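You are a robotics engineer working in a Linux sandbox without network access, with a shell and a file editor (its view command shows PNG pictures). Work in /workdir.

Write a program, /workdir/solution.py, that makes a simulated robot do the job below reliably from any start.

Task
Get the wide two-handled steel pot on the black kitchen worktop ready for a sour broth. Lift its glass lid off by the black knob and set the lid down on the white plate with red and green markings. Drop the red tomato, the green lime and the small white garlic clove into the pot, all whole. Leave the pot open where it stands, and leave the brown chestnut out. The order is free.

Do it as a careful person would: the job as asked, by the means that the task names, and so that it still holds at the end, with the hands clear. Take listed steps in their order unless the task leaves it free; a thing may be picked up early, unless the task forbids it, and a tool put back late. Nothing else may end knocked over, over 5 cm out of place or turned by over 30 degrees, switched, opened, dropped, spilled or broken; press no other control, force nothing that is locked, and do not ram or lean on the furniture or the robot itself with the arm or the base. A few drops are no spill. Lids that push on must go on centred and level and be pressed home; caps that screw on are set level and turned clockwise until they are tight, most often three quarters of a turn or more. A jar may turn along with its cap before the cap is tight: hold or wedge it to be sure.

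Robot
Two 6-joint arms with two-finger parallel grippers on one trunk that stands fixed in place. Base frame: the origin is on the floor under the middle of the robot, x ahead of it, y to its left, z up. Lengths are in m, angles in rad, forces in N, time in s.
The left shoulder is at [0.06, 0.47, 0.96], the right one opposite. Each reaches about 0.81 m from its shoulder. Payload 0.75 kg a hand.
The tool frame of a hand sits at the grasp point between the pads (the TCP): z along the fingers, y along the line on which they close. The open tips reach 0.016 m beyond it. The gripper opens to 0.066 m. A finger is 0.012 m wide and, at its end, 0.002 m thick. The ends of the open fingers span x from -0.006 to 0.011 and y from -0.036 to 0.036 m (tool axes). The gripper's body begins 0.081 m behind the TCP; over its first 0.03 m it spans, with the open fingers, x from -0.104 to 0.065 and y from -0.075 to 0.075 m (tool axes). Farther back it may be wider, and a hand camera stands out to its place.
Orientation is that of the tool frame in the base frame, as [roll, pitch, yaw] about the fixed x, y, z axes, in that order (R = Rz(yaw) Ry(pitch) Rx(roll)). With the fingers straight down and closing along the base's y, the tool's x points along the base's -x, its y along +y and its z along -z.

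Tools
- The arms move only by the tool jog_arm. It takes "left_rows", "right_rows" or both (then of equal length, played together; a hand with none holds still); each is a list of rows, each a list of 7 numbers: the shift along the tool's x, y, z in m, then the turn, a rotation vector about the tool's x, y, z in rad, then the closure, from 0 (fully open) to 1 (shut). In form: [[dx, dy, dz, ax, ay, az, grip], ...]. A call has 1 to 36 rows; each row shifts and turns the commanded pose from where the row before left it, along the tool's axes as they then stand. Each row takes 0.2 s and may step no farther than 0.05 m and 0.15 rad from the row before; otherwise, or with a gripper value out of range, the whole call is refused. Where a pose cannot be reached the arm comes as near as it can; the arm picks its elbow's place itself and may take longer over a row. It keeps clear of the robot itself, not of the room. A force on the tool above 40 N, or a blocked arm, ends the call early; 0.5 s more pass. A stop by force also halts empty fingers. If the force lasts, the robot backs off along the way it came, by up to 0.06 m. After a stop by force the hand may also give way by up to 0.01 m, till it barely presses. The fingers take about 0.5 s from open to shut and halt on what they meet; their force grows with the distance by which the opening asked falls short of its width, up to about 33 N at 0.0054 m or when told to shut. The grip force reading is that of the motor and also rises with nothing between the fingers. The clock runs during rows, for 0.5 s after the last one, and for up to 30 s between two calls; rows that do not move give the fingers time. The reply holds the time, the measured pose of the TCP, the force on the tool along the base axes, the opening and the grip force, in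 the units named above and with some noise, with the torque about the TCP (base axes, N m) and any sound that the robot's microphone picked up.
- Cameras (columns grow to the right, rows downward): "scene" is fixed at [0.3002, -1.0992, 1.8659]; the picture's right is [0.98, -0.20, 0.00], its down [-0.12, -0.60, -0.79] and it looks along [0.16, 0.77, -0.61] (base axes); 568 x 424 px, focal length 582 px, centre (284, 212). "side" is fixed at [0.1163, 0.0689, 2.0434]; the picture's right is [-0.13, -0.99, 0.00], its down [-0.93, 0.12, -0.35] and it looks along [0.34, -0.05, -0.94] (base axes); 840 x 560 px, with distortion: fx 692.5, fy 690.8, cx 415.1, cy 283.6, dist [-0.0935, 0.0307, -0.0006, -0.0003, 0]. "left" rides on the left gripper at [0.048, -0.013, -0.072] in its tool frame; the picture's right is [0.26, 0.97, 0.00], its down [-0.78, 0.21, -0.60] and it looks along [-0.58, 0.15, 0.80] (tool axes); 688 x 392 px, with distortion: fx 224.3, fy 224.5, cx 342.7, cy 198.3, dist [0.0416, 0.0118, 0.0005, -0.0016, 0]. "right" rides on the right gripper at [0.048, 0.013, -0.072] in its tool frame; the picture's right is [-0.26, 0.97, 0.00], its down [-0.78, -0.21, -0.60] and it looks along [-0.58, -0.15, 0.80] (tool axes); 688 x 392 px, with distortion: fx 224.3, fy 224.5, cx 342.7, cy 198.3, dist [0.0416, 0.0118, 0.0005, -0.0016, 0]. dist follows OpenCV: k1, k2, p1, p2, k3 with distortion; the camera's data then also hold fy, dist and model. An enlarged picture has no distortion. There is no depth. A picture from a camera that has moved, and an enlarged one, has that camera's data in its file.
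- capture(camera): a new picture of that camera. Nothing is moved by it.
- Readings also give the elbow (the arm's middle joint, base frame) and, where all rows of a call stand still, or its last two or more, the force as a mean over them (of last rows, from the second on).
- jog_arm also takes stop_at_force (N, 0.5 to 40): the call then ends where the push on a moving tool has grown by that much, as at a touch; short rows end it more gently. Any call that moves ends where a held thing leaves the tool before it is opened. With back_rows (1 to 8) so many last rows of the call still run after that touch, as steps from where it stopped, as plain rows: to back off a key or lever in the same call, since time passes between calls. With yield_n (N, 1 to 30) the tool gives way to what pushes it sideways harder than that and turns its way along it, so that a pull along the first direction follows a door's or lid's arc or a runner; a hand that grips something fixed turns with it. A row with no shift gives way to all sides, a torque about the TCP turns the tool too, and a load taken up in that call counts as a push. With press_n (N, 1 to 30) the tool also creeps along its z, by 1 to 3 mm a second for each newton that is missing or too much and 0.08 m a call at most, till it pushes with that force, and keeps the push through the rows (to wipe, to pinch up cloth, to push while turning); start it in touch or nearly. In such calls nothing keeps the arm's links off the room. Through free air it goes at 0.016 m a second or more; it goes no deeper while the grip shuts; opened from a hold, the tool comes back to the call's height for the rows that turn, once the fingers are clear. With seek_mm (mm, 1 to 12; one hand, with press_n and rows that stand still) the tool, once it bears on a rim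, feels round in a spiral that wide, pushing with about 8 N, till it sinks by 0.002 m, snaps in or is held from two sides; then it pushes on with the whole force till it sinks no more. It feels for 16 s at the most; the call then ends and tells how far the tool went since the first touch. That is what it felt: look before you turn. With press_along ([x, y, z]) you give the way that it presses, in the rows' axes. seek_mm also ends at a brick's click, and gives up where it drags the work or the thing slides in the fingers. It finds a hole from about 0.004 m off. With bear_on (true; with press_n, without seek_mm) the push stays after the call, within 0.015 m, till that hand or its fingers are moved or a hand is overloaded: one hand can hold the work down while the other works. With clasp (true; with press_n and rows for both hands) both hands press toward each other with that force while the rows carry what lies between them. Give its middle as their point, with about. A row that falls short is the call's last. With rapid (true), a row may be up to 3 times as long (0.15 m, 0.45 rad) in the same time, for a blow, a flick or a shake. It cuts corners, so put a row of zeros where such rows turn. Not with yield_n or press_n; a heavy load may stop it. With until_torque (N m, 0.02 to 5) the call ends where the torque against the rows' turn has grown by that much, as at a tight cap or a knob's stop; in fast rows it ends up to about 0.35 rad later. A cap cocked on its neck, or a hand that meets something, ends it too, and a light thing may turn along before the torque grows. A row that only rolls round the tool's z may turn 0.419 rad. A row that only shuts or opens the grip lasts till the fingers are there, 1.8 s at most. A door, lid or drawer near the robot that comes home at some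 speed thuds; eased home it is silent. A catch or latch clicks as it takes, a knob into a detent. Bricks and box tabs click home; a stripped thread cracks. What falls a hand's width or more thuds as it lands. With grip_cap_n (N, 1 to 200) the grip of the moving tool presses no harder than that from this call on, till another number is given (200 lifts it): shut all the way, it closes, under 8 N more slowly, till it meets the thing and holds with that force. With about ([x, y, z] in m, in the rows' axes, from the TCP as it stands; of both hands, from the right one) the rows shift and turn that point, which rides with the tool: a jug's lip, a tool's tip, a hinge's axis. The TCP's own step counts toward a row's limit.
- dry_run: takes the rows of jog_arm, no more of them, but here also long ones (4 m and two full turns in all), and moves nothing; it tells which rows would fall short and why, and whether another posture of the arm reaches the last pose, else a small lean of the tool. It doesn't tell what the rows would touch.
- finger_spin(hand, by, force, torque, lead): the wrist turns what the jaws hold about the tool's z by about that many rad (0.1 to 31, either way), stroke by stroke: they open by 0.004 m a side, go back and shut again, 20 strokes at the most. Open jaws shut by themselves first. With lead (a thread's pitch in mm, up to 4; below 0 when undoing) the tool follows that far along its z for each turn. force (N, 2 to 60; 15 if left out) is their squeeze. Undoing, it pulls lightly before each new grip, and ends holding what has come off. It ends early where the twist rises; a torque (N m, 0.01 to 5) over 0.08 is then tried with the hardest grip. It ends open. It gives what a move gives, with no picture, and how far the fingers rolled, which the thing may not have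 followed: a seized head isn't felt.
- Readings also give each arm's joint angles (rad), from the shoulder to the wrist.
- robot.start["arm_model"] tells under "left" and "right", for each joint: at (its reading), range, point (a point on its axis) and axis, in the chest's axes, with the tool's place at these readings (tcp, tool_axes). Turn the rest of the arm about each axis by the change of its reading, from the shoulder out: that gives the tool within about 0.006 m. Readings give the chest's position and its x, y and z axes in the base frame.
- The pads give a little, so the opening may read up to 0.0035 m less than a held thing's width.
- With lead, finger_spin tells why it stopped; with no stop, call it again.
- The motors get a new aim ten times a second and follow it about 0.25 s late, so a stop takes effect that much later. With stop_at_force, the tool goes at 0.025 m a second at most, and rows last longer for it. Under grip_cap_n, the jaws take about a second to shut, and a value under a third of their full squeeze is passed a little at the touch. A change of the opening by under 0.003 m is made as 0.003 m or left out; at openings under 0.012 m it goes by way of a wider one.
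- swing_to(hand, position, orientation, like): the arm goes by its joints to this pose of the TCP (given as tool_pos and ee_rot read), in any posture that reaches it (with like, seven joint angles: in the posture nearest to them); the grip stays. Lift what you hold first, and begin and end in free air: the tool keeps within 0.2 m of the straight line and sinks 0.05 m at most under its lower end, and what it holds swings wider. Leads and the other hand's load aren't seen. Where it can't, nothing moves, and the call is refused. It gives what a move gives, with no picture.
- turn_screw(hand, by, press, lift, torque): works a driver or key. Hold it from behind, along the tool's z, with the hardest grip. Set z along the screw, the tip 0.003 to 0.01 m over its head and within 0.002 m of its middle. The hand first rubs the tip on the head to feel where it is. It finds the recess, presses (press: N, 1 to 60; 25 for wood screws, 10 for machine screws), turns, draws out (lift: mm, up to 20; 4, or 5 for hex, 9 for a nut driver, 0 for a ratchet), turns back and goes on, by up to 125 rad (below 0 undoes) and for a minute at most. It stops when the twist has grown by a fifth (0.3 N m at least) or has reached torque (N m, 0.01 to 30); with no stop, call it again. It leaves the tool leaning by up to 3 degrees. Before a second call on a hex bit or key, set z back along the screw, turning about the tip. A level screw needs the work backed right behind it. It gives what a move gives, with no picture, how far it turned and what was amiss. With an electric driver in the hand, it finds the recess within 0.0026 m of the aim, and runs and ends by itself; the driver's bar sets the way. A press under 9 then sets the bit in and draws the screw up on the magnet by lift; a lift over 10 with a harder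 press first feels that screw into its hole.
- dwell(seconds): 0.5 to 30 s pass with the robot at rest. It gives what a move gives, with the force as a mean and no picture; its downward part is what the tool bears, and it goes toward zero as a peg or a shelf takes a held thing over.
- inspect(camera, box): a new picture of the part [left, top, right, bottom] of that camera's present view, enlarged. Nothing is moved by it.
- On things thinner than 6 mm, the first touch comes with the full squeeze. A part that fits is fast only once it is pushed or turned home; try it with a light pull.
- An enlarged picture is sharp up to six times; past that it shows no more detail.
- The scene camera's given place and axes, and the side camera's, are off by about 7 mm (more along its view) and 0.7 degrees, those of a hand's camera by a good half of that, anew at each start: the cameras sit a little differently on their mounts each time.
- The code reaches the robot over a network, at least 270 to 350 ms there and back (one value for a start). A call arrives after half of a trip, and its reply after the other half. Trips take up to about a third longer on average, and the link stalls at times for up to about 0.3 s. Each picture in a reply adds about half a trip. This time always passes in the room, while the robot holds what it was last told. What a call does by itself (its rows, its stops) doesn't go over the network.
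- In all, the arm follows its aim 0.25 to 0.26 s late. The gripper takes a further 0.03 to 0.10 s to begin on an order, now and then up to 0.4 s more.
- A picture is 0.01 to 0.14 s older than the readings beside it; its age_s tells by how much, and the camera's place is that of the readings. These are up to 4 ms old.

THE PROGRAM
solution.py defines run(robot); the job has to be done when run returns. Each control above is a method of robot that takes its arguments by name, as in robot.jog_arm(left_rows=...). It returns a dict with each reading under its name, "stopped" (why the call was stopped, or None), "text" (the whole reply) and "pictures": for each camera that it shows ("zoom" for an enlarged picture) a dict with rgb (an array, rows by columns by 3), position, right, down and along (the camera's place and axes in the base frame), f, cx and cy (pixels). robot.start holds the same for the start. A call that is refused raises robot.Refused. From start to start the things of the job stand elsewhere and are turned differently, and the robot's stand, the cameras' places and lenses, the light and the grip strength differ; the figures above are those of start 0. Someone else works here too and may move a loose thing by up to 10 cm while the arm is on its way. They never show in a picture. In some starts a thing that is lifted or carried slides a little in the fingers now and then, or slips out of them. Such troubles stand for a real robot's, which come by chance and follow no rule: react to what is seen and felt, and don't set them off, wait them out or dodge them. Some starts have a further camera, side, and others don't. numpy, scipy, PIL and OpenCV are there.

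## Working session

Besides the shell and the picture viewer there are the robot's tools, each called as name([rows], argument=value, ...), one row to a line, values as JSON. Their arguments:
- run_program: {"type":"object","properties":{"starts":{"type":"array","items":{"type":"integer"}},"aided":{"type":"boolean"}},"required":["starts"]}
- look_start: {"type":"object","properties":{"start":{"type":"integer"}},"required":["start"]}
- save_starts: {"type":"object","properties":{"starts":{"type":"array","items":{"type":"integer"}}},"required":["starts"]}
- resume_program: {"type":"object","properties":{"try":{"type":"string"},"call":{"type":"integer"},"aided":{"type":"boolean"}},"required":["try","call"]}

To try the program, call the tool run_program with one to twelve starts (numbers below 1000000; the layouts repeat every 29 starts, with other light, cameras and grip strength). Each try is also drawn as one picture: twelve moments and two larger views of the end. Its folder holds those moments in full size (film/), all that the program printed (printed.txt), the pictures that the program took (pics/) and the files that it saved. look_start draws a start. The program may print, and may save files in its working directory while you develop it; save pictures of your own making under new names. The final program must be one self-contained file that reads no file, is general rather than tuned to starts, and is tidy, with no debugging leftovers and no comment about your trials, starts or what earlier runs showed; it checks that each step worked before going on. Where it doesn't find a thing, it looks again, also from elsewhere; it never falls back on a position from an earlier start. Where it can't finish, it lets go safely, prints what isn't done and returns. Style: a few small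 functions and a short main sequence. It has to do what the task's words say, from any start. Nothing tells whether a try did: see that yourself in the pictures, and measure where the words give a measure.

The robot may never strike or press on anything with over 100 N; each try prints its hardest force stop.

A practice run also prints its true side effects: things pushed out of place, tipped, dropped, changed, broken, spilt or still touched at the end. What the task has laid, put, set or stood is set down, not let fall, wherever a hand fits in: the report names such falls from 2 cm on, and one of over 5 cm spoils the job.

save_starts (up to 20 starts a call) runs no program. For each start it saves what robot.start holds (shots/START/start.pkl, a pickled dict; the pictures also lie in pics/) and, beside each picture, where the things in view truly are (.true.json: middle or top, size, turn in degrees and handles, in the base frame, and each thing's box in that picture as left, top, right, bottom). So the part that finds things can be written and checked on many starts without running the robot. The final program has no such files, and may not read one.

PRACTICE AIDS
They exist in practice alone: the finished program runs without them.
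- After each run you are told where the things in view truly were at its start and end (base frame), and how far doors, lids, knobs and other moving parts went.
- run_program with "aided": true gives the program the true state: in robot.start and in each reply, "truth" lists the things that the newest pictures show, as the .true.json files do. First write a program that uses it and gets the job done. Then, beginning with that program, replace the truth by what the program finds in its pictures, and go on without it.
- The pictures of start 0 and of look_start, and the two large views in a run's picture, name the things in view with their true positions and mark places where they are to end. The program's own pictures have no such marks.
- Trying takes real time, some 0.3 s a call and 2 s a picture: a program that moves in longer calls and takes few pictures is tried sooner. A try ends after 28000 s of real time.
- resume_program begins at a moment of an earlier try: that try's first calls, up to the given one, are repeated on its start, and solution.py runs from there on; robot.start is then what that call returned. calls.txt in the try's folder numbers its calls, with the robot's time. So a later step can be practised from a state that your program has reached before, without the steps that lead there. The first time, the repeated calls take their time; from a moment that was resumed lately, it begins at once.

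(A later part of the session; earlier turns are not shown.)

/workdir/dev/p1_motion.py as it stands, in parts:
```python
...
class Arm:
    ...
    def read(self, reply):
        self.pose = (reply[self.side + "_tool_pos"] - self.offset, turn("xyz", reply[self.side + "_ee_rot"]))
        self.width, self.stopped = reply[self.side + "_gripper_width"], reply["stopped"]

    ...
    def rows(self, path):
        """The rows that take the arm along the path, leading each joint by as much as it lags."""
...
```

```bash
cd /workdir/dev; cat build.sh; wc -l p*.py rec.py; cat p0_head.py p2_view.py
```

```text
#!/bin/bash
cd /workdir/dev; cat p0_head.py p2_view.py p1_motion.py p3_plan.py p4_map.py p5_job.py "$@" > ../solution.py; python -c "import ast;ast.parse(open('../solution.py').read())"; wc -l ../solution.py
   53 p0_head.py
  144 p1_motion.py
  123 p2_view.py
  143 p3_plan.py
   94 p4_map.py
  155 p5_job.py
   86 rec.py
  798 total
"""Lay the pot's lid on the plate, then drop the tomato, the lime and the garlic into the pot."""
import itertools
from collections import Counter, namedtuple

import cv2
import numpy as np
from scipy.spatial.transform import Rotation

UP, LEVEL = np.array([0.0, 0.0, 1.0]), np.array([1.0, 1.0, 0.0])
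norm = np.linalg.norm

# The worktop and the sizes of the things, in metres.
TOP = 0.92
POT_RADIUS, POT_RIM = 0.095, TOP + 0.085
HANDLE_END, HANDLE_HALF, HANDLE_Z = 0.136, 0.033, TOP + 0.070
LID_RADIUS, KNOB_RADIUS = 0.097, 0.022
KNOB_ON_POT, KNOB_ON_PLATE = TOP + 0.132, TOP + 0.069
PLATE_RADIUS, PLATE_RIM = 0.1025, TOP + 0.022
RADIUS = {"tomato": 0.029, "lime": 0.029, "garlic": 0.009, "chestnut": 0.014}
HEIGHT = {"tomato": TOP + 0.023, "lime": TOP + 0.023, "garlic": TOP + 0.007, "chestnut": TOP + 0.009,
          "pot": POT_RIM, "plate": PLATE_RIM, "lid": KNOB_ON_POT}
FOODS = ("tomato", "lime", "garlic")
CARRY, CLEAR = POT_RIM + 0.055, TOP + 0.20   # heights for a hand with a food and for an empty hand
HOVER = 0.12                                 # how far before a thing the hand first looks at it

# Where a thing is (the middle of a food or of the knob, the centre of a rim), its turn, and how well it was seen.
Thing = namedtuple("Thing", "place axes score", defaults=(np.eye(3), 0.0))


def turn(axes, angles):
    return Rotation.from_euler(axes, angles).as_matrix()


def unit(vectors):
    return vectors / norm(vectors, axis=-1, keepdims=True)


def bearing(vector):
    return np.arctan2(vector[1], vector[0])


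def apart(a, b):
    return norm((a - b) * LEVEL)


def shifted(pose, shift):
    return pose[0] + shift, pose[1]


def lattice(*spans, step):
    """Points that fill a box, given by its (from, to) along each axis."""
    lines = [np.linspace(a, b, int(np.ceil((b - a) / step - 1e-6)) + 1) for a, b in spans]
    return np.stack(np.meshgrid(*lines), -1).reshape(-1, len(spans))


# ---------------------------------------------------------------- seeing

def lathe(*profile, stretch=1.0):
    """Points on a round body, from the (radius, height) pairs of its profile in mm."""
    a = np.linspace(0, 2 * np.pi, 40, endpoint=False)
    return np.vstack([np.c_[stretch * r * np.cos(a), r * np.sin(a), 0 * a + z] for r, z in profile]) / 1000


def mostly(steps, axis):
    return np.maximum(steps, 0).mean(axis)


def either(steps, axis):
    return abs(steps).mean(axis)


OVAL = [(np.cos(a), np.sin(a)) for a in np.linspace(-1.4, 1.4, 9)]
CAP, CLOVE = lathe((7.5, -9), (21, -3.3), (19.5, 4.2)), lathe((4, -7), (9, -2), (8, 5), (2, 15))
# The convex parts of each thing: the shade in which a part stands out, the width of its edge,
# and whether the contrast counts along most of its outline, all round, or by how it varies.
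PARTS = {
    "tomato": [(lathe((12, -23), (22, -17), (29, -1), (25.5, 14), (8, 22)), "red", 0, mostly)],
    "lime": [(lathe(*np.multiply(OVAL, (24.4, 23.6)), stretch=1.19), "green", 0, mostly)],
    "garlic": [(CLOVE, "white", 0, mostly), (CLOVE, "white", 0.008, np.min)],
    "clove": [(CLOVE, "light", 0, mostly)],
    "chestnut": [(lathe(*np.multiply(OVAL, (13, 9))), "brown", 0.007, np.mean)],
    "plate": [(lathe((102, 0)), "light", 0.005, mostly), (lathe((62, -8)), "tint", 0.02, np.std)],
    "lid": [(CAP, "dark", 0.006, np.mean), (lathe((95, -47)), "light", 0.007, mostly)],
    "knob": [(CAP, "dark", 0, either), (lathe((7.5, -23.7), (7.5, -9)), "dark", 0, either)],
    "handles": [(lattice((-0.136, 0.136), (-0.033, 0.033), (-0.015, -0.015), step=0.3), "light", 0.003, mostly)],
    "pot": [(lathe((96, 0)), "light", 0.003, mostly), (lathe((88, 0)), "dark", 0.003, mostly)],
}
TURNS = {"lime": turn("z", np.radians(range(0, 180, 15))), "handles": turn("z", np.radians(range(0, 180, 5)))}


class View:
    """A picture with its camera; shift corrects the camera's given place."""

    def __init__(self, picture, shift=0.0):
        self.origin = np.array(picture["position"]) + shift
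        self.axes = np.array([picture["right"], picture["down"], picture["along"]])
        self.focal = np.array([picture["f"], picture.get("fy", picture["f"])])
        self.centre = np.array([picture["cx"], picture["cy"]])
        self.dist = picture.get("dist", np.zeros(5))
        r, g, b = cv2.split(cv2.GaussianBlur(picture["rgb"].astype(np.float32), (0, 0), 0.7))
        least, most = (np.log(pick([r, g, b], axis=0) + 15) for pick in (np.min, np.max))
        shades = {"red": (r - np.maximum(g, b)) / 80, "green": (g - (r + b) / 2) / 40, "tint": (r - g) / 20,
                  "light": least, "dark": -most}
        # Each shade as it is measured inside and outside of an outline.
        self.shades = {name: (image, image) for name, image in shades.items()}
        self.shades.update(white=(least, most), brown=(np.minimum(r - g, 2 * g + 10 - r) / 20, abs(r - g) / 20))

    def pixels(self, points):
        x, y, z = np.moveaxis((points - self.origin) @ self.axes.T, -1, 0)
        x, y = np.clip([x, y] / np.maximum(z, 1e-3), -3, 3)
        (k1, k2, p1, p2, _), r2 = self.dist, x * x + y * y
        gain = 1 + k1 * r2 + k2 * r2 * r2 + 2 * (p1 * y + p2 * x)
        return np.stack([x * gain + p2 * r2, y * gain + p1 * r2], -1) * self.focal + self.centre

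    def outline(self, body, place, count=36):
        """Points spread along the outline of a convex body at that place, and the way out at each."""
        flat = unit(place + body - self.origin) @ np.linalg.svd([place - self.origin])[2][1:].T
        hull = cv2.convexHull((1000 * flat).astype(np.float32), returnPoints=False).ravel()
        hull = np.r_[hull, hull[0]]
        run = np.r_[0, np.cumsum(norm(np.diff(flat[hull], axis=0), axis=1))]
        points = np.array([np.interp(np.arange(count) * run[-1] / count, run, c) for c in body[hull].T]).T
        out = unit(np.cross(np.roll(points, -1, 0) - np.roll(points, 1, 0), place + points - self.origin))
        return points, out * np.sign(np.sum(out * (points - points.mean(0))))

    def steps(self, shade, points, out, places, edge):
        """For each place and point, how much more of the shade lies inside than outside, from -1 to 1."""
        edge = max(edge, 1.2 * norm(places.mean(0) - self.origin) / self.focal[0])
        inner, outer = (cv2.remap(image, self.pixels(places[:, None] + points + s * out).astype(np.float32),
                                  None, cv2.INTER_LINEAR, borderValue=np.nan)
                        for image, s in zip(self.shades[shade], (-edge, edge)))
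        step = np.nan_to_num(inner - outer)
        return step / (abs(step) + 0.5)

    def match(self, name, places, axes, blur):
        """The one of the places at which the thing's outline fits the picture best."""
        scores = [pool(self.steps(shade, *self.outline(body @ axes.T, places.mean(0)), places, max(blur, edge)), 1)
                  for body, shade, edge, pool in PARTS[name]]
        score = (np.mean(scores, axis=0) + np.min(scores, axis=0)) / 2
        return Thing(places[score.argmax()], axes, score.max())

    def fit(self, name, place, span, step, frame=np.eye(3)):
        """The thing's best fit within span of that place along the frame's axes, found in ever finer steps."""
        span, turns = np.array(span), [np.eye(3)]
        while step > 0.0003:
            places = place + lattice(*zip(-span, span), step=step) @ frame
            thing = surest(self.match(name, places, axes, 0.8 * step) for axes in turns)
            place, span, step, turns = thing.place, np.minimum(span, 2 * step), step / 2, TURNS.get(name, turns)
        return thing

    def fit_close(self, name, place, span):
        """The same for a thing near the camera, whose distance shows in its size."""
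        frame = np.linalg.svd([place - self.origin])[2] * [[3], [1], [1]]
        return self.fit(name, place, (min(span / 2, 0.014), span, span), min(span / 9, 0.003), frame)

    def front_edge(self):
        """How far ahead of the robot the dark worktop begins."""
        places, line = lattice((0.4, 0.62), (0, 0), (TOP, TOP), step=0.002), lattice((0, 0), (-0.3, 0.45), (0, 0), step=0.01)
        return places[self.steps("dark", line, np.array([-1, 0, 0]), places, 0.006).mean(1).argmax(), 0]


def surest(things):
    return max(things, key=lambda thing: thing.score, default=None)


def camera_shift(picture, pose):
    """How far a hand camera truly sits from its given place, in the tool's axes, judged by the open fingers."""
    view, (place, axes), shift = View(picture), pose, np.zeros(3)
    edges = np.array([[(-8.6, 33, -24), (-1.4, 33, 16)], [(-1.4, 33, 16), (8.2, 33, 16)], [(8.2, 35, 16), (14.6, 44.7, -12)]])
    edges = np.vstack([edges, edges * [1, -1, 1]]) / 1000 @ axes.T + place
    points = np.vstack([np.linspace(a, b, 12) for a, b in edges])
    out = unit(np.cross(np.repeat(edges[:, 1] - edges[:, 0], 12, axis=0), points - view.origin))
    for span, step in ((0.014, 0.001), (0.0015, 0.0003)):
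        shifts = shift + lattice(*[(-span, span)] * 3, step=step)
        steps = view.steps("dark", points - place, out, place - shifts @ axes.T, 0.0007)
        shift = shifts[either(steps, 1).argmax()]
    return shift
```

```bash
cd /workdir/dev; cat p1_motion.py p3_plan.py
```

```text
# ---------------------------------------------------------------- the arms

# How far the soft joints come to rest from their command: by the arm's weight, and by friction either way.
SAG = np.array([0.0, 0.019, 0.004, 0.0, 0.0, 0.0])
FRICTION = np.array([0.003, 0.020, 0.010, 0.006, 0.006, 0.005])


class Trouble(Exception):
    """A step did not go as planned."""


class Arm:
    """One arm: its kinematics, its latest readings and its moves. A pose is (place, axes)."""

    def __init__(self, robot, side):
        self.robot, self.side, self.grip, self.holds = robot, side, 0.0, None
        model = robot.start["arm_model"][side]
        chain = np.array([model["point"][1], model["point"][3], model["point"][5], model["tcp"]])
        self.shoulder = chain[0] + robot.start["chest position"]
        self.upper, self.fore, self.hand = norm(np.diff(chain, axis=0), axis=1)
        self.offset, self.camera_shift, self.sag, self.way = np.zeros(3), np.zeros(3), SAG, np.zeros(6)
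        self.read(robot.start)
        self.aim = self.pose

    def read(self, reply):
        self.pose = (reply[self.side + "_tool_pos"] - self.offset, turn("xyz", reply[self.side + "_ee_rot"]))
        self.width, self.stopped = reply[self.side + "_gripper_width"], reply["stopped"]

    def picture(self):
        return self.robot.capture(camera=self.side)["pictures"][self.side]

    def view(self):
        return View(self.picture(), self.pose[1] @ self.camera_shift - self.offset)

    def allow_for(self, error):
        """From now on allow for the hand finding things that far from where the fixed cameras see them."""
        self.offset, self.shoulder = self.offset + error, self.shoulder - error
        self.pose, self.aim = shifted(self.pose, -error), shifted(self.aim, -error)

    def axes_for(self, place, tilt, swing=0.0, roll=0.0):
        """Tool axes with the fingers tilted from straight down, away from the shoulder."""
        return turn("ZYZ", np.transpose([bearing(place - self.shoulder) + swing, np.pi - tilt, roll]))

    def joints(self, pose):
        """Bearing, upper arm's lean, elbow's bend and the three wrist angles of a pose."""
        place, axes = pose
        x, y, z = wrist = place - self.hand * axes[:, 2] - self.shoulder
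        cos = (wrist @ wrist - self.upper ** 2 - self.fore ** 2) / (2 * self.upper * self.fore)
        bend = np.arccos(np.clip(cos, -1, 1))
        lean = np.arctan2(np.hypot(x, y), z) - np.arctan2(self.fore * np.sin(bend), self.upper + self.fore * np.cos(bend))
        m = turn("ZY", [bearing(wrist), lean + bend]).T @ axes
        return np.array([bearing(wrist), lean, bend, bearing(m[:, 2]),
                         np.arccos(np.clip(m[2, 2], -1, 1)), np.arctan2(m[2, 1], -m[2, 0])])

    def pose_at(self, q):
        fore = turn("ZY", [q[0], q[1] + q[2]])
        axes = fore @ turn("ZYZ", q[3:])
        elbow = self.shoulder + self.upper * turn("ZY", q[:2])[:, 2]
        return elbow + self.fore * fore[:, 2] + self.hand * axes[:, 2], axes

    def slack(self, pose):
        """How much farther the arm could stretch in that pose."""
        return self.upper + self.fore - norm(pose[0] - self.hand * pose[1][:, 2] - self.shoulder)

    def reaches(self, pose, slack=0.006):
        """With that much slack, within the joints' ranges, and with the wrist not straight."""
        _, lean, bend, twist, pitch, spin = self.joints(pose)
        return self.slack(pose) > slack and lean < 1.38 and bend < 2.6 and 0.2 < pitch < 2.1 and abs(twist) < 2.3 and abs(spin) < 2.6

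    def at_height(self, pose, z):
        """The pose moved to that height, and drawn toward the shoulder where the arm would be stretched."""
        place, axes = pose[0] * LEVEL + z * UP, pose[1]
        while self.slack((place, axes)) < 0.024:
            place = place + 0.002 * unit((self.shoulder - place) * LEVEL)
        return place, axes

    def path(self, pose, step):
        """Joint angles along the way to the pose, which is straight unless the hand has to turn."""
        start, goal = self.joints(self.pose), self.joints(pose)
        count = int(max(norm(pose[0] - self.pose[0]) / step, abs(goal - start).max() / 0.09)) + 2
        if not np.allclose(pose[1], self.pose[1], atol=0.08):
            return np.linspace(start, goal, count)
        return [start] + [self.joints((place, pose[1])) for place in np.linspace(self.pose[0], pose[0], count)[1:]]

    def rows(self, path):
        """The rows that take the arm along the path, leading each joint by as much as it lags."""
        rows = []
        for before, q in zip(path, path[1:]):
            self.way = np.where(abs(q - before) > 0.001, np.sign(q - before), self.way)
            (place, axes), self.aim = self.aim, self.pose_at(q - self.sag + FRICTION * self.way)
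            spin = Rotation.from_matrix(axes.T @ self.aim[1]).as_rotvec()
            parts = int(max(norm(self.aim[0] - place) / 0.048, norm(spin) / 0.14)) + 1
            for part in range(parts):
                turned = axes @ Rotation.from_rotvec(spin * part / parts).as_matrix()
                rows.append([*((self.aim[0] - place) @ turned / parts).tolist(), *(spin / parts).tolist(), self.grip])
        return rows

    def jog(self, rows, **options):
        for first in range(0, len(rows), 36):
            self.read(self.robot.jog_arm(**{self.side + "_rows": rows[first:first + 36]}, **options))
            if self.stopped:
                self.aim, self.way = self.pose_at(self.joints(self.pose) - self.sag), np.zeros(6)
                break

    def move(self, pose, step=0.03):
        """Go to the pose. Friction alone can stop a stretched arm, so a stop gets more and slower tries."""
        for _ in range(5):
            self.jog(self.rows(self.path(pose, step)))
            if self.holds and self.width < 0.008:
                raise Trouble(f"the {self.holds} slipped out of the fingers")
            if not self.stopped:
                lag = self.joints(self.pose) - self.joints(self.aim) + FRICTION * self.way
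                self.sag = np.clip(lag, SAG - 0.06, SAG + 0.06)
                return
            step = min(step, 0.015)
        raise Trouble(f"the {self.side} arm was stopped: {self.stopped}")

    def settle(self, pose, step=0.015, within=0.002):
        """Go to the pose and make up for what is still missing."""
        for _ in range(3):
            self.move(pose, step)
            if norm(self.pose[0] - pose[0]) < within:
                break

    def travel(self, pose, z):
        """Go to the pose by way of that height."""
        if self.pose[0][2] < z - 0.01:
            self.move(self.at_height(self.pose, z), 0.02)
        if pose[0][2] < z - 0.01:
            self.move(self.at_height(pose, z))
        self.move(pose, 0.03)

    def stand(self, inward=0.0, reach=0.32, tilt=0.9):
        """Go to a place high over the worktop's front edge, turned inward by that angle."""
        place = self.shoulder + turn("z", -np.sign(self.shoulder[1]) * inward) @ [reach, 0, 0.21]
        if norm(place - self.pose[0]) > 0.04 or not np.allclose(self.axes_for(place, tilt), self.pose[1], atol=0.2):
            self.travel((place, self.axes_for(place, tilt)), CLEAR)
            self.sag = SAG

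    def set_grip(self, closure, **options):
        self.grip = closure
        self.jog([[0, 0, 0, 0, 0, 0, closure]] * 4, **options)


# ---------------------------------------------------------------- room for the hand

def both_sides(x, y, z):
    points = lattice(x, y, z, step=0.016)
    return np.vstack([points, points * [1, -1, 1]])


FINGERTIPS = both_sides((-0.002, 0.008), (0.033, 0.038), (-0.004, 0.016))
HAND = np.vstack([both_sides((-0.012, 0.016), (0.033, 0.048), (-0.030, -0.022)),       # fingers
                  both_sides((-0.024, 0.024), (0.033, 0.058), (-0.066, -0.045)),
                  both_sides((-0.022, 0.022), (0.008, 0.075), (-0.100, -0.068)),       # rail
                  both_sides((0.043, 0.061), (0.008, 0.024), (-0.088, -0.070)),        # camera
                  both_sides((-0.115, -0.070), (0.008, 0.022), (-0.125, -0.094)),      # bracket
                  both_sides((-0.036, 0.036), (0.012, 0.036), (-0.200, -0.110))[::3]])  # wrist
PADS = np.array([0.003, 0.0, 0.0])

# Which arm takes which thing in which pose, and where it sets it down; with no goal it drops it into the pot.
Plan = namedtuple("Plan", "cost arm name grasp goal", defaults=(None,) * 4)
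NO_PLAN = Plan(np.inf)


def outside(*overhangs):
    """Distance to a block, from how far a point lies beyond each of its pairs of faces."""
    overhangs = np.array(overhangs)
    return norm(np.maximum(overhangs, 0), axis=0) + np.minimum(overhangs.max(axis=0), 0)


def gaps(points, things):
    """How far each point is from the nearest of the things."""
    z, found = points[:, 2], [np.full(len(points), 0.2)]
    for name, thing in things.items():
        x, y, height = ((points - thing.place) @ thing.axes).T
        radius = np.hypot(x, y)
        if name == "pot":
            found.append(outside(abs(radius - POT_RADIUS + 0.002) - 0.002, z - POT_RIM))
            found.append(outside(POT_RADIUS - abs(x), abs(x) - HANDLE_END, abs(y) - HANDLE_HALF, abs(z - HANDLE_Z) - 0.006))
        elif name == "lid":
            found.append(outside(radius - LID_RADIUS, height + 0.024 + 0.02 * (radius / LID_RADIUS) ** 2))
            found.append(outside(radius - KNOB_RADIUS, height - 0.006))
        elif name == "plate":
            found.append(outside(radius - PLATE_RADIUS, z - PLATE_RIM))
        else:
            found.append(np.hypot(radius, height) - RADIUS[name])
    return np.min(found, axis=0)


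def room(poses, things):
    """The least gap between the hand and the things over those poses; it may come a little nearer to the worktop."""
    body, tips = (np.vstack([place + points @ axes.T for place, axes in poses]) for points in (HAND, FINGERTIPS))
    return min(gaps(np.vstack([body, tips]), things).min(), body[:, 2].min() - TOP + 0.005)


def without(things, name):
    return {other: thing for other, thing in things.items() if other != name}


def backed(pose, distance, name=None):
    """The pose drawn back along the fingers; from the lid on the level, where its knob shows against the wall."""
    return pose[0] - distance * unit(pose[1][:, 2] * (LEVEL if name == "lid" else 1)), pose[1]


def lift_height(pose):
    return max(CARRY, pose[0][2] + 0.04)


def room_at(arm, name, pose, things):
    """The room that the hand has on its way down to that grasp of a thing, and up from it."""
    hover = backed(pose, HOVER, name)
    corners = arm.at_height(hover, CLEAR), hover, pose, arm.at_height(pose, lift_height(pose))
    way = [(place, pose[1]) for a, b in zip(corners, corners[1:]) for place in np.linspace(a[0], b[0], 5)[1:]]
    return room(way, without(things, name))


def risk(arm, pose, gap=np.inf):
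    """What it costs that the arm is stretched in the pose, or that the hand has little room."""
    slack = arm.slack(pose)
    tight = np.maximum(0, [0.03 - slack, 0.014 - slack, 0.022 - gap, 0.008 - gap]) @ [40, 300, 150, 600]
    return tight if gap > 0 and slack > -0.02 else np.inf


def grasps(arm, name, thing):
    """Ways to hold a thing where it is, as (cost, pose), from the plainest on; a big one may be taken short of its middle."""
    tilts = range(58, 70, 2) if name == "lid" else (25, 32, 39, 45, 50, 55, 60, 63)
    rolls, shorts = (range(-45, 46, 15), (0, 0.005, 0.01)) if name in ("tomato", "lime") else ([0], [0])
    ways = itertools.product(np.radians(tilts), np.radians(range(-60, 61, 6)), np.radians(rolls), shorts)
    tilt, swing, roll, short = np.transpose([way for way in ways if abs(np.sin(way[0]) * np.sin(way[2])) < 0.3])
    axes = arm.axes_for(thing.place, tilt, swing, roll)
    cost = 1.5 * abs(tilt - 0.58) + 0.5 * abs(swing) + 0.4 * abs(roll) + 2 * abs(axes[:, 2, 1]) + 13000 * short ** 2
    if name == "lime":
        cost, short = cost + 0.9 * (axes[:, :, 1] @ thing.axes[:, 0]) ** 2, short - 0.003
    too_low = (TOP + 0.002 - thing.place[2] - (axes[:, 2] @ (FINGERTIPS - PADS).T).min(1)) / np.cos(tilt)
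    places = thing.place - axes @ PADS - np.maximum(too_low, short)[:, None] * axes[:, :, 2]
    return [(cost[i], (places[i], axes[i])) for i in cost.argsort()]


def carried(arm, name, grasp, place, goal):
    """The pose that brings what was grasped at that place upright to the goal; a food with the arm straight behind it."""
    swung = turn("z", 0 if name == "lid" else bearing(goal - arm.shoulder) - bearing(grasp[1][:, 2]))
    return goal + swung @ (grasp[0] - place), swung @ grasp[1]


def plan_grasp(arm, name, things, goal, limit):
    """The best way under that cost for this arm to take a thing, and to set it down at the goal if there is one."""
    best, others = NO_PLAN, without(things, name)
    for cost, grasp in grasps(arm, name, things[name]):
        if cost + risk(arm, grasp) >= limit:
            continue
        ends = [grasp] if goal is None else [grasp, carried(arm, name, grasp, things[name].place, goal)]
        if (cost + sum(risk(arm, end, room([end], others)) for end in ends) < limit
                and all(arm.reaches(end, -0.02) for end in ends) and arm.reaches(backed(grasp, HOVER, name))):
            cost += sum(risk(arm, end, room_at(arm, name, end, things)) for end in ends)
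            if cost < limit:
                best, limit = Plan(cost, arm, name, grasp, goal), cost
    return best


def plan_drop(arm, name, things, slack=0.012):
    """The pose that holds a food low over the pot with room to spare, or None if it is out of reach."""
    pot, best = things["pot"].place * LEVEL, (np.inf, None)
    inward, widest = unit(arm.shoulder * LEVEL - pot), min(0.05, POT_RADIUS - RADIUS[name] - 0.024)
    for z, shift, tilt in itertools.product(POT_RIM + np.arange(0, 0.051, 0.01), np.linspace(-0.015, widest, 7),
                                            np.radians([15, 25, 35, 45, 55, 62, 68, 74])):
        place = pot + shift * inward + z * UP
        pose = place, arm.axes_for(place, tilt)
        cost = 25 * z + 8 * abs(shift) + 0.1 * tilt + risk(arm, pose)
        if cost < best[0] and arm.reaches(pose, slack):
            way = [(place, pose[1]) for place in np.linspace(place, arm.at_height(pose, CARRY)[0], 3)]
            if room(way, without(things, name)) > 0.018:
                best = cost, pose
    return best[1]


def plan_relay(arm, other, name, things, front, limit):
    """The best way to set a food down, clear of the worktop's front edge, where the other arm can take it on."""
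    best = NO_PLAN
    for x, y in itertools.product((0.06, 0.04), (0.02, 0, 0.04, -0.02, 0.06, -0.04, 0.08, -0.06, 0.1)):
        spot, cost = np.array([front + x, y, HEIGHT[name]]), 1.6 - 15 * x
        cost += plan_grasp(other, name, things | {name: Thing(spot)}, None, limit - cost).cost
        if cost < limit and (plan := plan_grasp(arm, name, things, spot, limit - cost)).arm:
            best, limit = plan._replace(cost=cost + plan.cost), cost + plan.cost
    return best
```

```bash
cd /workdir/dev; cat p4_map.py p5_job.py rec.py
```

```text
# ---------------------------------------------------------------- keeping track of the things

# The least score that counts as seeing a thing, and the step of the first search for it.
SURE = {"lid": 0.33, "plate": 0.37, "pot": 0.25, "tomato": 0.33, "lime": 0.35, "garlic": 0.5, "chestnut": 0.6}
STEP = {"lid": 0.005, "plate": 0.008, "pot": 0.004, "tomato": 0.008, "lime": 0.008, "garlic": 0.004, "chestnut": 0.006}
NEVER_NEAR = {"plate": {"pot": 0.17}, "garlic": {"plate": 0.11}, "chestnut": {"pot": 0.13, "plate": 0.11, "garlic": 0.02}}


class Worktop:
    """The things as they were last seen, and the cameras that watch them."""

    def __init__(self, robot, arms):
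        self.robot, self.arms = robot, arms
        self.shifts = {camera: np.zeros(3) for camera in ("side", "scene") if camera in robot.start["pictures"]}
        self.things, self.in_pot, self.doubts, self.front = {}, set(), [], None

    def views(self):
        return [View(self.robot.capture(camera=camera)["pictures"][camera], shift) for camera, shift in self.shifts.items()]

    def distance(self, name, place):
        return apart(place, self.things[name].place) if name in self.things else np.inf

    def trust(self, name, thing):
        """By how much a sighting is better than needed; less where the hand has looked in vain."""
        x, y, _ = place = thing.place
        too_near = any(self.distance(other, place) < least for other, least in NEVER_NEAR.get(name, {}).items())
        if too_near or not -0.02 < x - self.front < 0.3 or abs(y) > 0.6:
            return -1
        doubts = sum(other == name and apart(place, spot) < 0.04 for other, spot in self.doubts)
        doubts += name in self.in_pot and self.distance("pot", place) > POT_RADIUS
        return thing.score - SURE[name] - 0.07 * doubts

    def sight(self, name, views, z, near):
        """The thing at that height, near where it was last seen or else anywhere on the worktop."""
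        tiles = [(self.front + 0.14, y) for y in np.arange(-0.525, 0.6, 0.15)]
        if near:
            tiles = self.things[name].place[:2] + np.array([(0, 0), (0, -0.1), (0, 0.1)])
        found = [view.fit(name, np.array([x, y, z]), (0.155, 0.075, 0), STEP[name]) for view in views for x, y in tiles]
        best = max(found, key=lambda thing: self.trust(name, thing))
        return best if self.trust(name, best) > 0 else None

    def update(self, name, views, near=False):
        """Look for a thing in the views. While the pot is shut, it goes by its lid."""
        if name == "pot" and (name not in self.things or self.lid_on("pot", 0.03)):
            return
        thing = self.sight(name, views, HEIGHT[name], near or name == "pot")
        off_pot = self.distance("pot", thing.place) if thing else np.nan
        if name == "lid" and 0.12 < off_pot < np.inf:
            thing = self.sight(name, views, KNOB_ON_PLATE, near)
        elif name in ("lid", "pot") and off_pot > 0.01:
            rim = thing.place * LEVEL + POT_RIM * UP
            self.things["pot"] = surest(view.fit("handles", rim, (0, 0, 0), 0.001) for view in views)
        if name in FOODS and off_pot < POT_RADIUS:
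            self.in_pot.add(name)
            self.things.pop(name, None)
        elif thing and name != "pot":
            self.things[name] = thing

    def survey(self, names, near=False):
        """Look for those things with the fixed cameras."""
        views = self.views()
        for name in names:
            self.update(name, views, near)

    def missing(self, name):
        return name not in self.things and name not in self.in_pot

    def search(self, name):
        """Look for a missing thing with each hand's camera from several places."""
        for arm in self.arms if name in FOODS else self.arms[::-1]:
            for inward, reach in ((0.1, 0.34), (0.6, 0.42), (0.9, 0.48)):
                if self.missing(name):
                    arm.stand(inward, reach, 0.45)
                    self.update(name, [arm.view()])
            arm.stand()

    def get_bearings(self):
        """Find the worktop's edge, and make the scene camera agree with the nearer side camera on where the lid is."""
        views = self.views()
        self.front = views[0].front_edge()
        lids = [self.sight("lid", [view], KNOB_ON_POT, False) for view in views]
        if all(lids) and apart(lids[0].place, lids[-1].place) < 0.06:
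            self.shifts["scene"] = lids[0].place - lids[-1].place

    def other(self, arm):
        return self.arms[arm is self.arms[0]]

    def lid_on(self, name, within):
        return "lid" in self.things and self.distance(name, self.things["lid"].place) < within

    def on_plate(self):
        return self.things["plate"].place * LEVEL + KNOB_ON_PLATE * UP


# ---------------------------------------------------------------- the job

# For each thing to take: its shape seen from close by, the least score for that, the grip's force, and its width.
TAKE = {"lid": ("knob", 0.3, 30, (0.034, 0.047)), "tomato": ("tomato", 0.3, 10, (0.040, 0.063)),
        "lime": ("lime", 0.33, 10, (0.038, 0.063)), "garlic": ("clove", 0.38, 10, (0.010, 0.025))}
TRIES = 8


def look(top, arm, name, place, span):
    """Find the thing with the hand's own camera, within span of its place, and set the arm's aim by it."""
    shape, least = TAKE[name][:2]
    thing = arm.view().fit_close(shape, place, span)
    if thing.score < least:
        top.doubts.append((name, place))
        arm.allow_for(-arm.offset)
        raise Trouble(f"the {name} is not where it was seen")
    arm.allow_for(thing.place - place)


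def pick(top, arm, name, grasp):
    """Close in on a thing by sight, grip it and lift it."""
    place = top.things[name].place
    arm.travel(backed(grasp, HOVER, name), CLEAR)
    top.survey(list(top.things), near=True)
    if top.distance(name, place) > 0.025 or room_at(arm, name, grasp, top.things) < -0.005:
        raise Trouble(f"the {name} or a thing beside it has been moved")
    del top.things[name]
    for span, distance in ((0.05, 0.06), (0.018, 0.033), (0.012, 0.0)):
        look(top, arm, name, place, span)
        if not arm.reaches(grasp, 0.002):
            raise Trouble(f"the {name} lies farther off than it seemed")
        arm.settle(backed(grasp, distance, name), 0.01, 0.003 + 0.1 * distance)
    if norm(arm.pose[0] - grasp[0]) > 0.012:
        raise Trouble(f"the hand is held up short of the {name}")
    force, (least, most) = TAKE[name][2:]
    arm.set_grip(1.0, grip_cap_n=force)
    if not least < arm.width < most:
        raise Trouble(f"the fingers missed the {name}")
    arm.holds = name
    arm.settle(arm.at_height(grasp, lift_height(grasp)), 0.012, 0.008)


def carry(top, arm, target, find_pose, z):
    """Carry the load at that height to above the pose for a target, which may be moved meanwhile; return the pose."""
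    for _ in range(3):
        place, pose = top.things[target].place, find_pose()
        if pose:
            arm.move(arm.at_height(pose, z), 0.018)
            top.survey([target], near=True)
            if top.distance(target, place) < 0.015:
                return pose
    raise Trouble(f"there is no way to the {target} for the {arm.holds}")


def let_go(arm):
    arm.holds = None
    arm.set_grip(0.0)


def set_down(arm, pose):
    """Lower what the hand holds until it rests, let go, and lift the hand off."""
    arm.settle(shifted(pose, 0.02 * UP), within=0.005)
    for depth in (0.006, 0.012, 0.02):
        arm.move(shifted(pose, -depth * UP), 0.004)
        if arm.pose[0][2] > pose[0][2] - depth + 0.003:
            break
    let_go(arm)
    arm.move(arm.at_height(pose, lift_height(pose)), 0.015)


def move_thing(top, arm, name, grasp, goal):
    """Lay the lid on the plate, drop a food into the pot, or set it down at a goal for the other arm."""
    place, z = top.things[name].place, lift_height(grasp)
    pick(top, arm, name, grasp)
    if name == "lid":
        set_down(arm, carry(top, arm, "plate", lambda: carried(arm, name, grasp, place, top.on_plate()), z))
        top.things[name] = Thing(top.on_plate())
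    elif goal is None:
        pose = carry(top, arm, "pot", lambda: plan_drop(arm, name, top.things, 0.009), z)
        arm.settle(pose, within=0.008)
        let_go(arm)
        top.in_pot.add(name)
        arm.move(arm.at_height(pose, z), 0.015)
    else:
        pose = carried(arm, name, grasp, place, goal)
        arm.move(arm.at_height(pose, z), 0.018)
        set_down(arm, pose)
        top.things[name] = Thing(goal)


def empty_hand(top, arm, grasp):
    """After trouble: put what is still held back where it was taken, or open the fingers."""
    if arm.holds and arm.width > 0.008:
        arm.travel(shifted(grasp, 0.02 * UP), lift_height(grasp))
        set_down(arm, grasp)
    elif arm.grip:
        if arm.holds in FOODS and top.distance("pot", arm.pose[0]) < POT_RADIUS - 0.02:
            top.in_pot.add(arm.holds)
        let_go(arm)


def attempt(step, *args):
    try:
        step(*args)
    except Trouble as trouble:
        print("Trouble:", trouble)


def take_stock(top, tries):
    """Look at the whole worktop, and search for what does not show."""
    top.survey(["lid", "plate", "pot", *FOODS, "chestnut"])
    for name in ("lid", "plate", *FOODS):
        if top.missing(name) and tries[name] < TRIES:
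            attempt(top.search, name)
            tries[name] += 3 * top.missing(name)


def choose(top, tries):
    """The best next step. Things near the pot come first, and an arm that has failed at a thing gives way."""
    things, best = top.things, NO_PLAN
    names = ["lid"] if "plate" in things and not top.lid_on("plate", 0.03) else []
    names += FOODS if "pot" in things and not top.lid_on("pot", 0.17) else []
    for name, arm in itertools.product([name for name in names if name in things and tries[name] < TRIES], top.arms):
        extra = 8 * top.distance("pot", things[name].place) + tries[name, arm]
        plan = plan_grasp(arm, name, things, top.on_plate() if name == "lid" else None, best.cost - extra)
        if plan.arm and name in FOODS and not plan_drop(arm, name, things):
            plan = plan_relay(arm, top.other(arm), name, things, top.front, best.cost - extra)
        if plan.arm:
            best = plan._replace(cost=plan.cost + extra)
    return best


def run(robot):
    arms, tries = (Arm(robot, "left"), Arm(robot, "right")), Counter()
    for arm in arms:
        attempt(arm.stand)
        arm.camera_shift = camera_shift(arm.picture(), arm.pose)
    top = Worktop(robot, arms)
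    top.get_bearings()
    while True:
        take_stock(top, tries)
        _, arm, name, grasp, goal = choose(top, tries)
        if not arm:
            break
        tries.update([name, (name, arm)])
        attempt(move_thing, top, arm, name, grasp, goal)
        attempt(empty_hand, top, arm, grasp)
        attempt(arm.stand)
    if not top.lid_on("plate", 0.04):
        print("Not done: the lid is not on the plate.")
    for name in FOODS:
        if name in top.things or name not in top.in_pot:
            print(f"Not done: the {name} is not in the pot.")


import pickle, traceback, sys
NAMES = dict(tomato='tomato', lime='lime', garlic='garlic clove', pot='steel pot', plate='breakfast plate', lid='steel pot lid', chestnut='chestnut')
class Rec:
    def __init__(s, robot, drop_side=False):
        s._r, s.start, s.Refused, s.n, s.log, s.tag, s.truth = robot, robot.start, robot.Refused, 0, [], None, {}
        if drop_side:
            s.start = dict(robot.start); s.start['pictures'] = {k: v for k, v in robot.start['pictures'].items() if k != 'side'}
        s.notes = open('notes.txt', 'w')
        s._keep('start', {}, robot.start)
    def note(s, *a):
        print('[%d]' % s.n, *a, file=s.notes, flush=True)
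    def _keep(s, name, k, r):
        for t in r.get('truth', []) or []: s.truth[t['name']] = t
        e = {a: b for a, b in r.items() if a not in ('pictures',)}
        e['pictures'] = {c: {a: b for a, b in p.items() if a != 'rgb'} for c, p in r.get('pictures', {}).items()}
        f, stack = sys._getframe(2), []
        while f: stack.append(f.f_code.co_name); f = f.f_back
        e.update(n=s.n, call=name, args={a: b for a, b in k.items() if 'rows' not in a}, tag=s.tag, stack=stack[:7])
        s.log.append(e)
        if r.get('stopped'): print('[call %d stopped: %s]' % (s.n, r['stopped'][:90])); s.note('STOP', r['stopped'])
        extra = [l for l in r['text'].split('\n') if not l.startswith(('left_', 'right_', 'time_s', 'chest', 'taken')) and 'joints allow' not in l and 'of its own' not in l and 'stops so far' not in l]
        if extra: s.note('says:', ' | '.join(extra))
    def __getattr__(s, name):
        def call(**k):
            r = getattr(s._r, name)(**k); s.n += 1; s._keep(name, k, r); return r
        return call

def mm(v): return (1000 * np.asarray(v)).round(1).tolist()
def true_place(R, name):
    t = R.truth.get(NAMES[name])
    if t is None: return None
    return np.array(t['centre']) * LEVEL + (t['centre'][2] + {'lid': 0.024, 'tomato': -0.001, 'garlic': -0.004, 'pot': 0.043, 'plate': 0.011}.get(name, 0)) * UP

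def instrument(R):
    g = globals()
    move, update, fit, grip = Arm.move, Worktop.update, View.fit_close, Arm.set_grip
    def move2(self, pose, *a, **k):
        try: move(self, pose, *a, **k)
        finally: R.note('  move', self.side[0], sys._getframe(1).f_code.co_name, pose[0].round(3).tolist(), 'err', mm(self.pose[0] - pose[0]), 'bend %.2f' % self.joints(self.pose)[2], 'sag', (1000*self.sag).round().astype(int).tolist(), 'w %.4f' % self.width)
    def update2(self, name, views, *a):
        R.last = None; r = update(self, name, views, *a); t = R.last; p = true_place(R, name)
        R.note('  see', name, 'NONE' if t is None else (t.place.round(3).tolist(), round(float(t.score), 2), '' if p is None else mm(t.place - p)), 'in pot' if name in self.in_pot else '')
        return r
    def fit2(self, name, *a, **k):
        t = fit(self, name, *a, **k)
        if sys._getframe(1).f_code.co_name in ('look', 'look_lid'):
            p = true_place(R, {'clove': 'garlic', 'knob': 'lid', 'dome': 'lid'}.get(name, name))
            R.note('LOOK', name, t.place.round(3).tolist(), 'score %.2f' % t.score, 'range %.3f' % norm(t.place - self.origin), 'from guess', mm(t.place - a[0]), '' if p is None else ('from truth', mm(t.place - p)))
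        return t
    def grip2(self, c, **k):
        grip(self, c, **k); R.note('GRIP', self.side, c, 'w %.4f' % self.width, self.pose[0].round(3).tolist())
    Arm.move, Worktop.update, View.fit_close, Arm.set_grip = move2, update2, fit2, grip2
    shift = g['camera_shift']
    def shift2(*a):
        s = shift(*a); R.note('camera shift', mm(s)); return s
    g['camera_shift'] = shift2
    next0 = g['choose']
    def next2(top, tries):
        import time; t0 = time.process_time(); p = next0(top, tries)
        if p.arm:
            words = ('STEP', p.arm.side, p.name, 'goal', None if p.goal is None else p.goal.round(3).tolist(), 'tilt %.0f' % np.degrees(np.arccos(-p.grasp[1][2, 2])), 'bend %.2f' % p.arm.joints(p.grasp)[2], 'room %.3f' % room_at(p.arm, p.name, p.grasp, top.things), 'front %.3f' % top.front, 'cpu %.1f' % (time.process_time() - t0))
            R.note(*words); R.steps.append(p.name[:2] + p.arm.side[0].upper())
        return p
    g['choose'] = next2; R.steps = []
    sight0 = Worktop.sight
    def sight2(self, *a):
        R.last = sight0(self, *a); return R.last
    Worktop.sight = sight2
    look0 = g['look']
    def look2(top, arm, name, place, *a, **k):
        R.tag = (arm.side, name, place.copy(), arm.camera_shift.copy(), arm.pose, arm.offset.copy())
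        try: return look0(top, arm, name, place, *a, **k)
        finally: R.tag = None; R.note('   offset', mm(arm.offset))
    g['look'] = look2

real_run = run
def run(robot):
    R = Rec(robot, drop_side=DROP_SIDE(robot)); instrument(R); hook(R)
    try: real_run(R)
    except Exception: print(traceback.format_exc())
    print(' '.join(R.steps), 'calls', R.n, 'pictures', sum(len(e['pictures']) for e in R.log), 'time', [e['time_s'] for e in R.log if 'time_s' in e][-1], 'side' if 'side' in R.start['pictures'] else 'no side')
    pickle.dump(R.log, open('log.pkl', 'wb'))
def DROP_SIDE(robot): return False
def hook(R): pass
```

```bash
cd /workdir/dev; python - <<'E'
s=open('p1_motion.py').read()
s=s.replace('''            self.read(self.robot.jog_arm(**{self.side + "_rows": rows[first:first + 36]}, **options))
            if self.stopped:
''','''            try:
                self.read(self.robot.jog_arm(**{self.side + "_rows": rows[first:first + 36]}, **options))
            except self.robot.Refused as refusal:
                self.stopped = f"refused: {refusal}"
            if self.stopped:
''')
open('p1_motion.py','w').write(s)
E
./build.sh rec.py; ls ../runs | tail -20
```

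```text
801 ../solution.py
009_start22
009_start25
009_start28
009_start35
009_start9
010_start0
010_start3
011_start22
011_start25
011_start26
012_start18
012_start22
012_start24
012_start26
013_start15
013_start17
013_start19
013_start53
013_start6
013_start8
```

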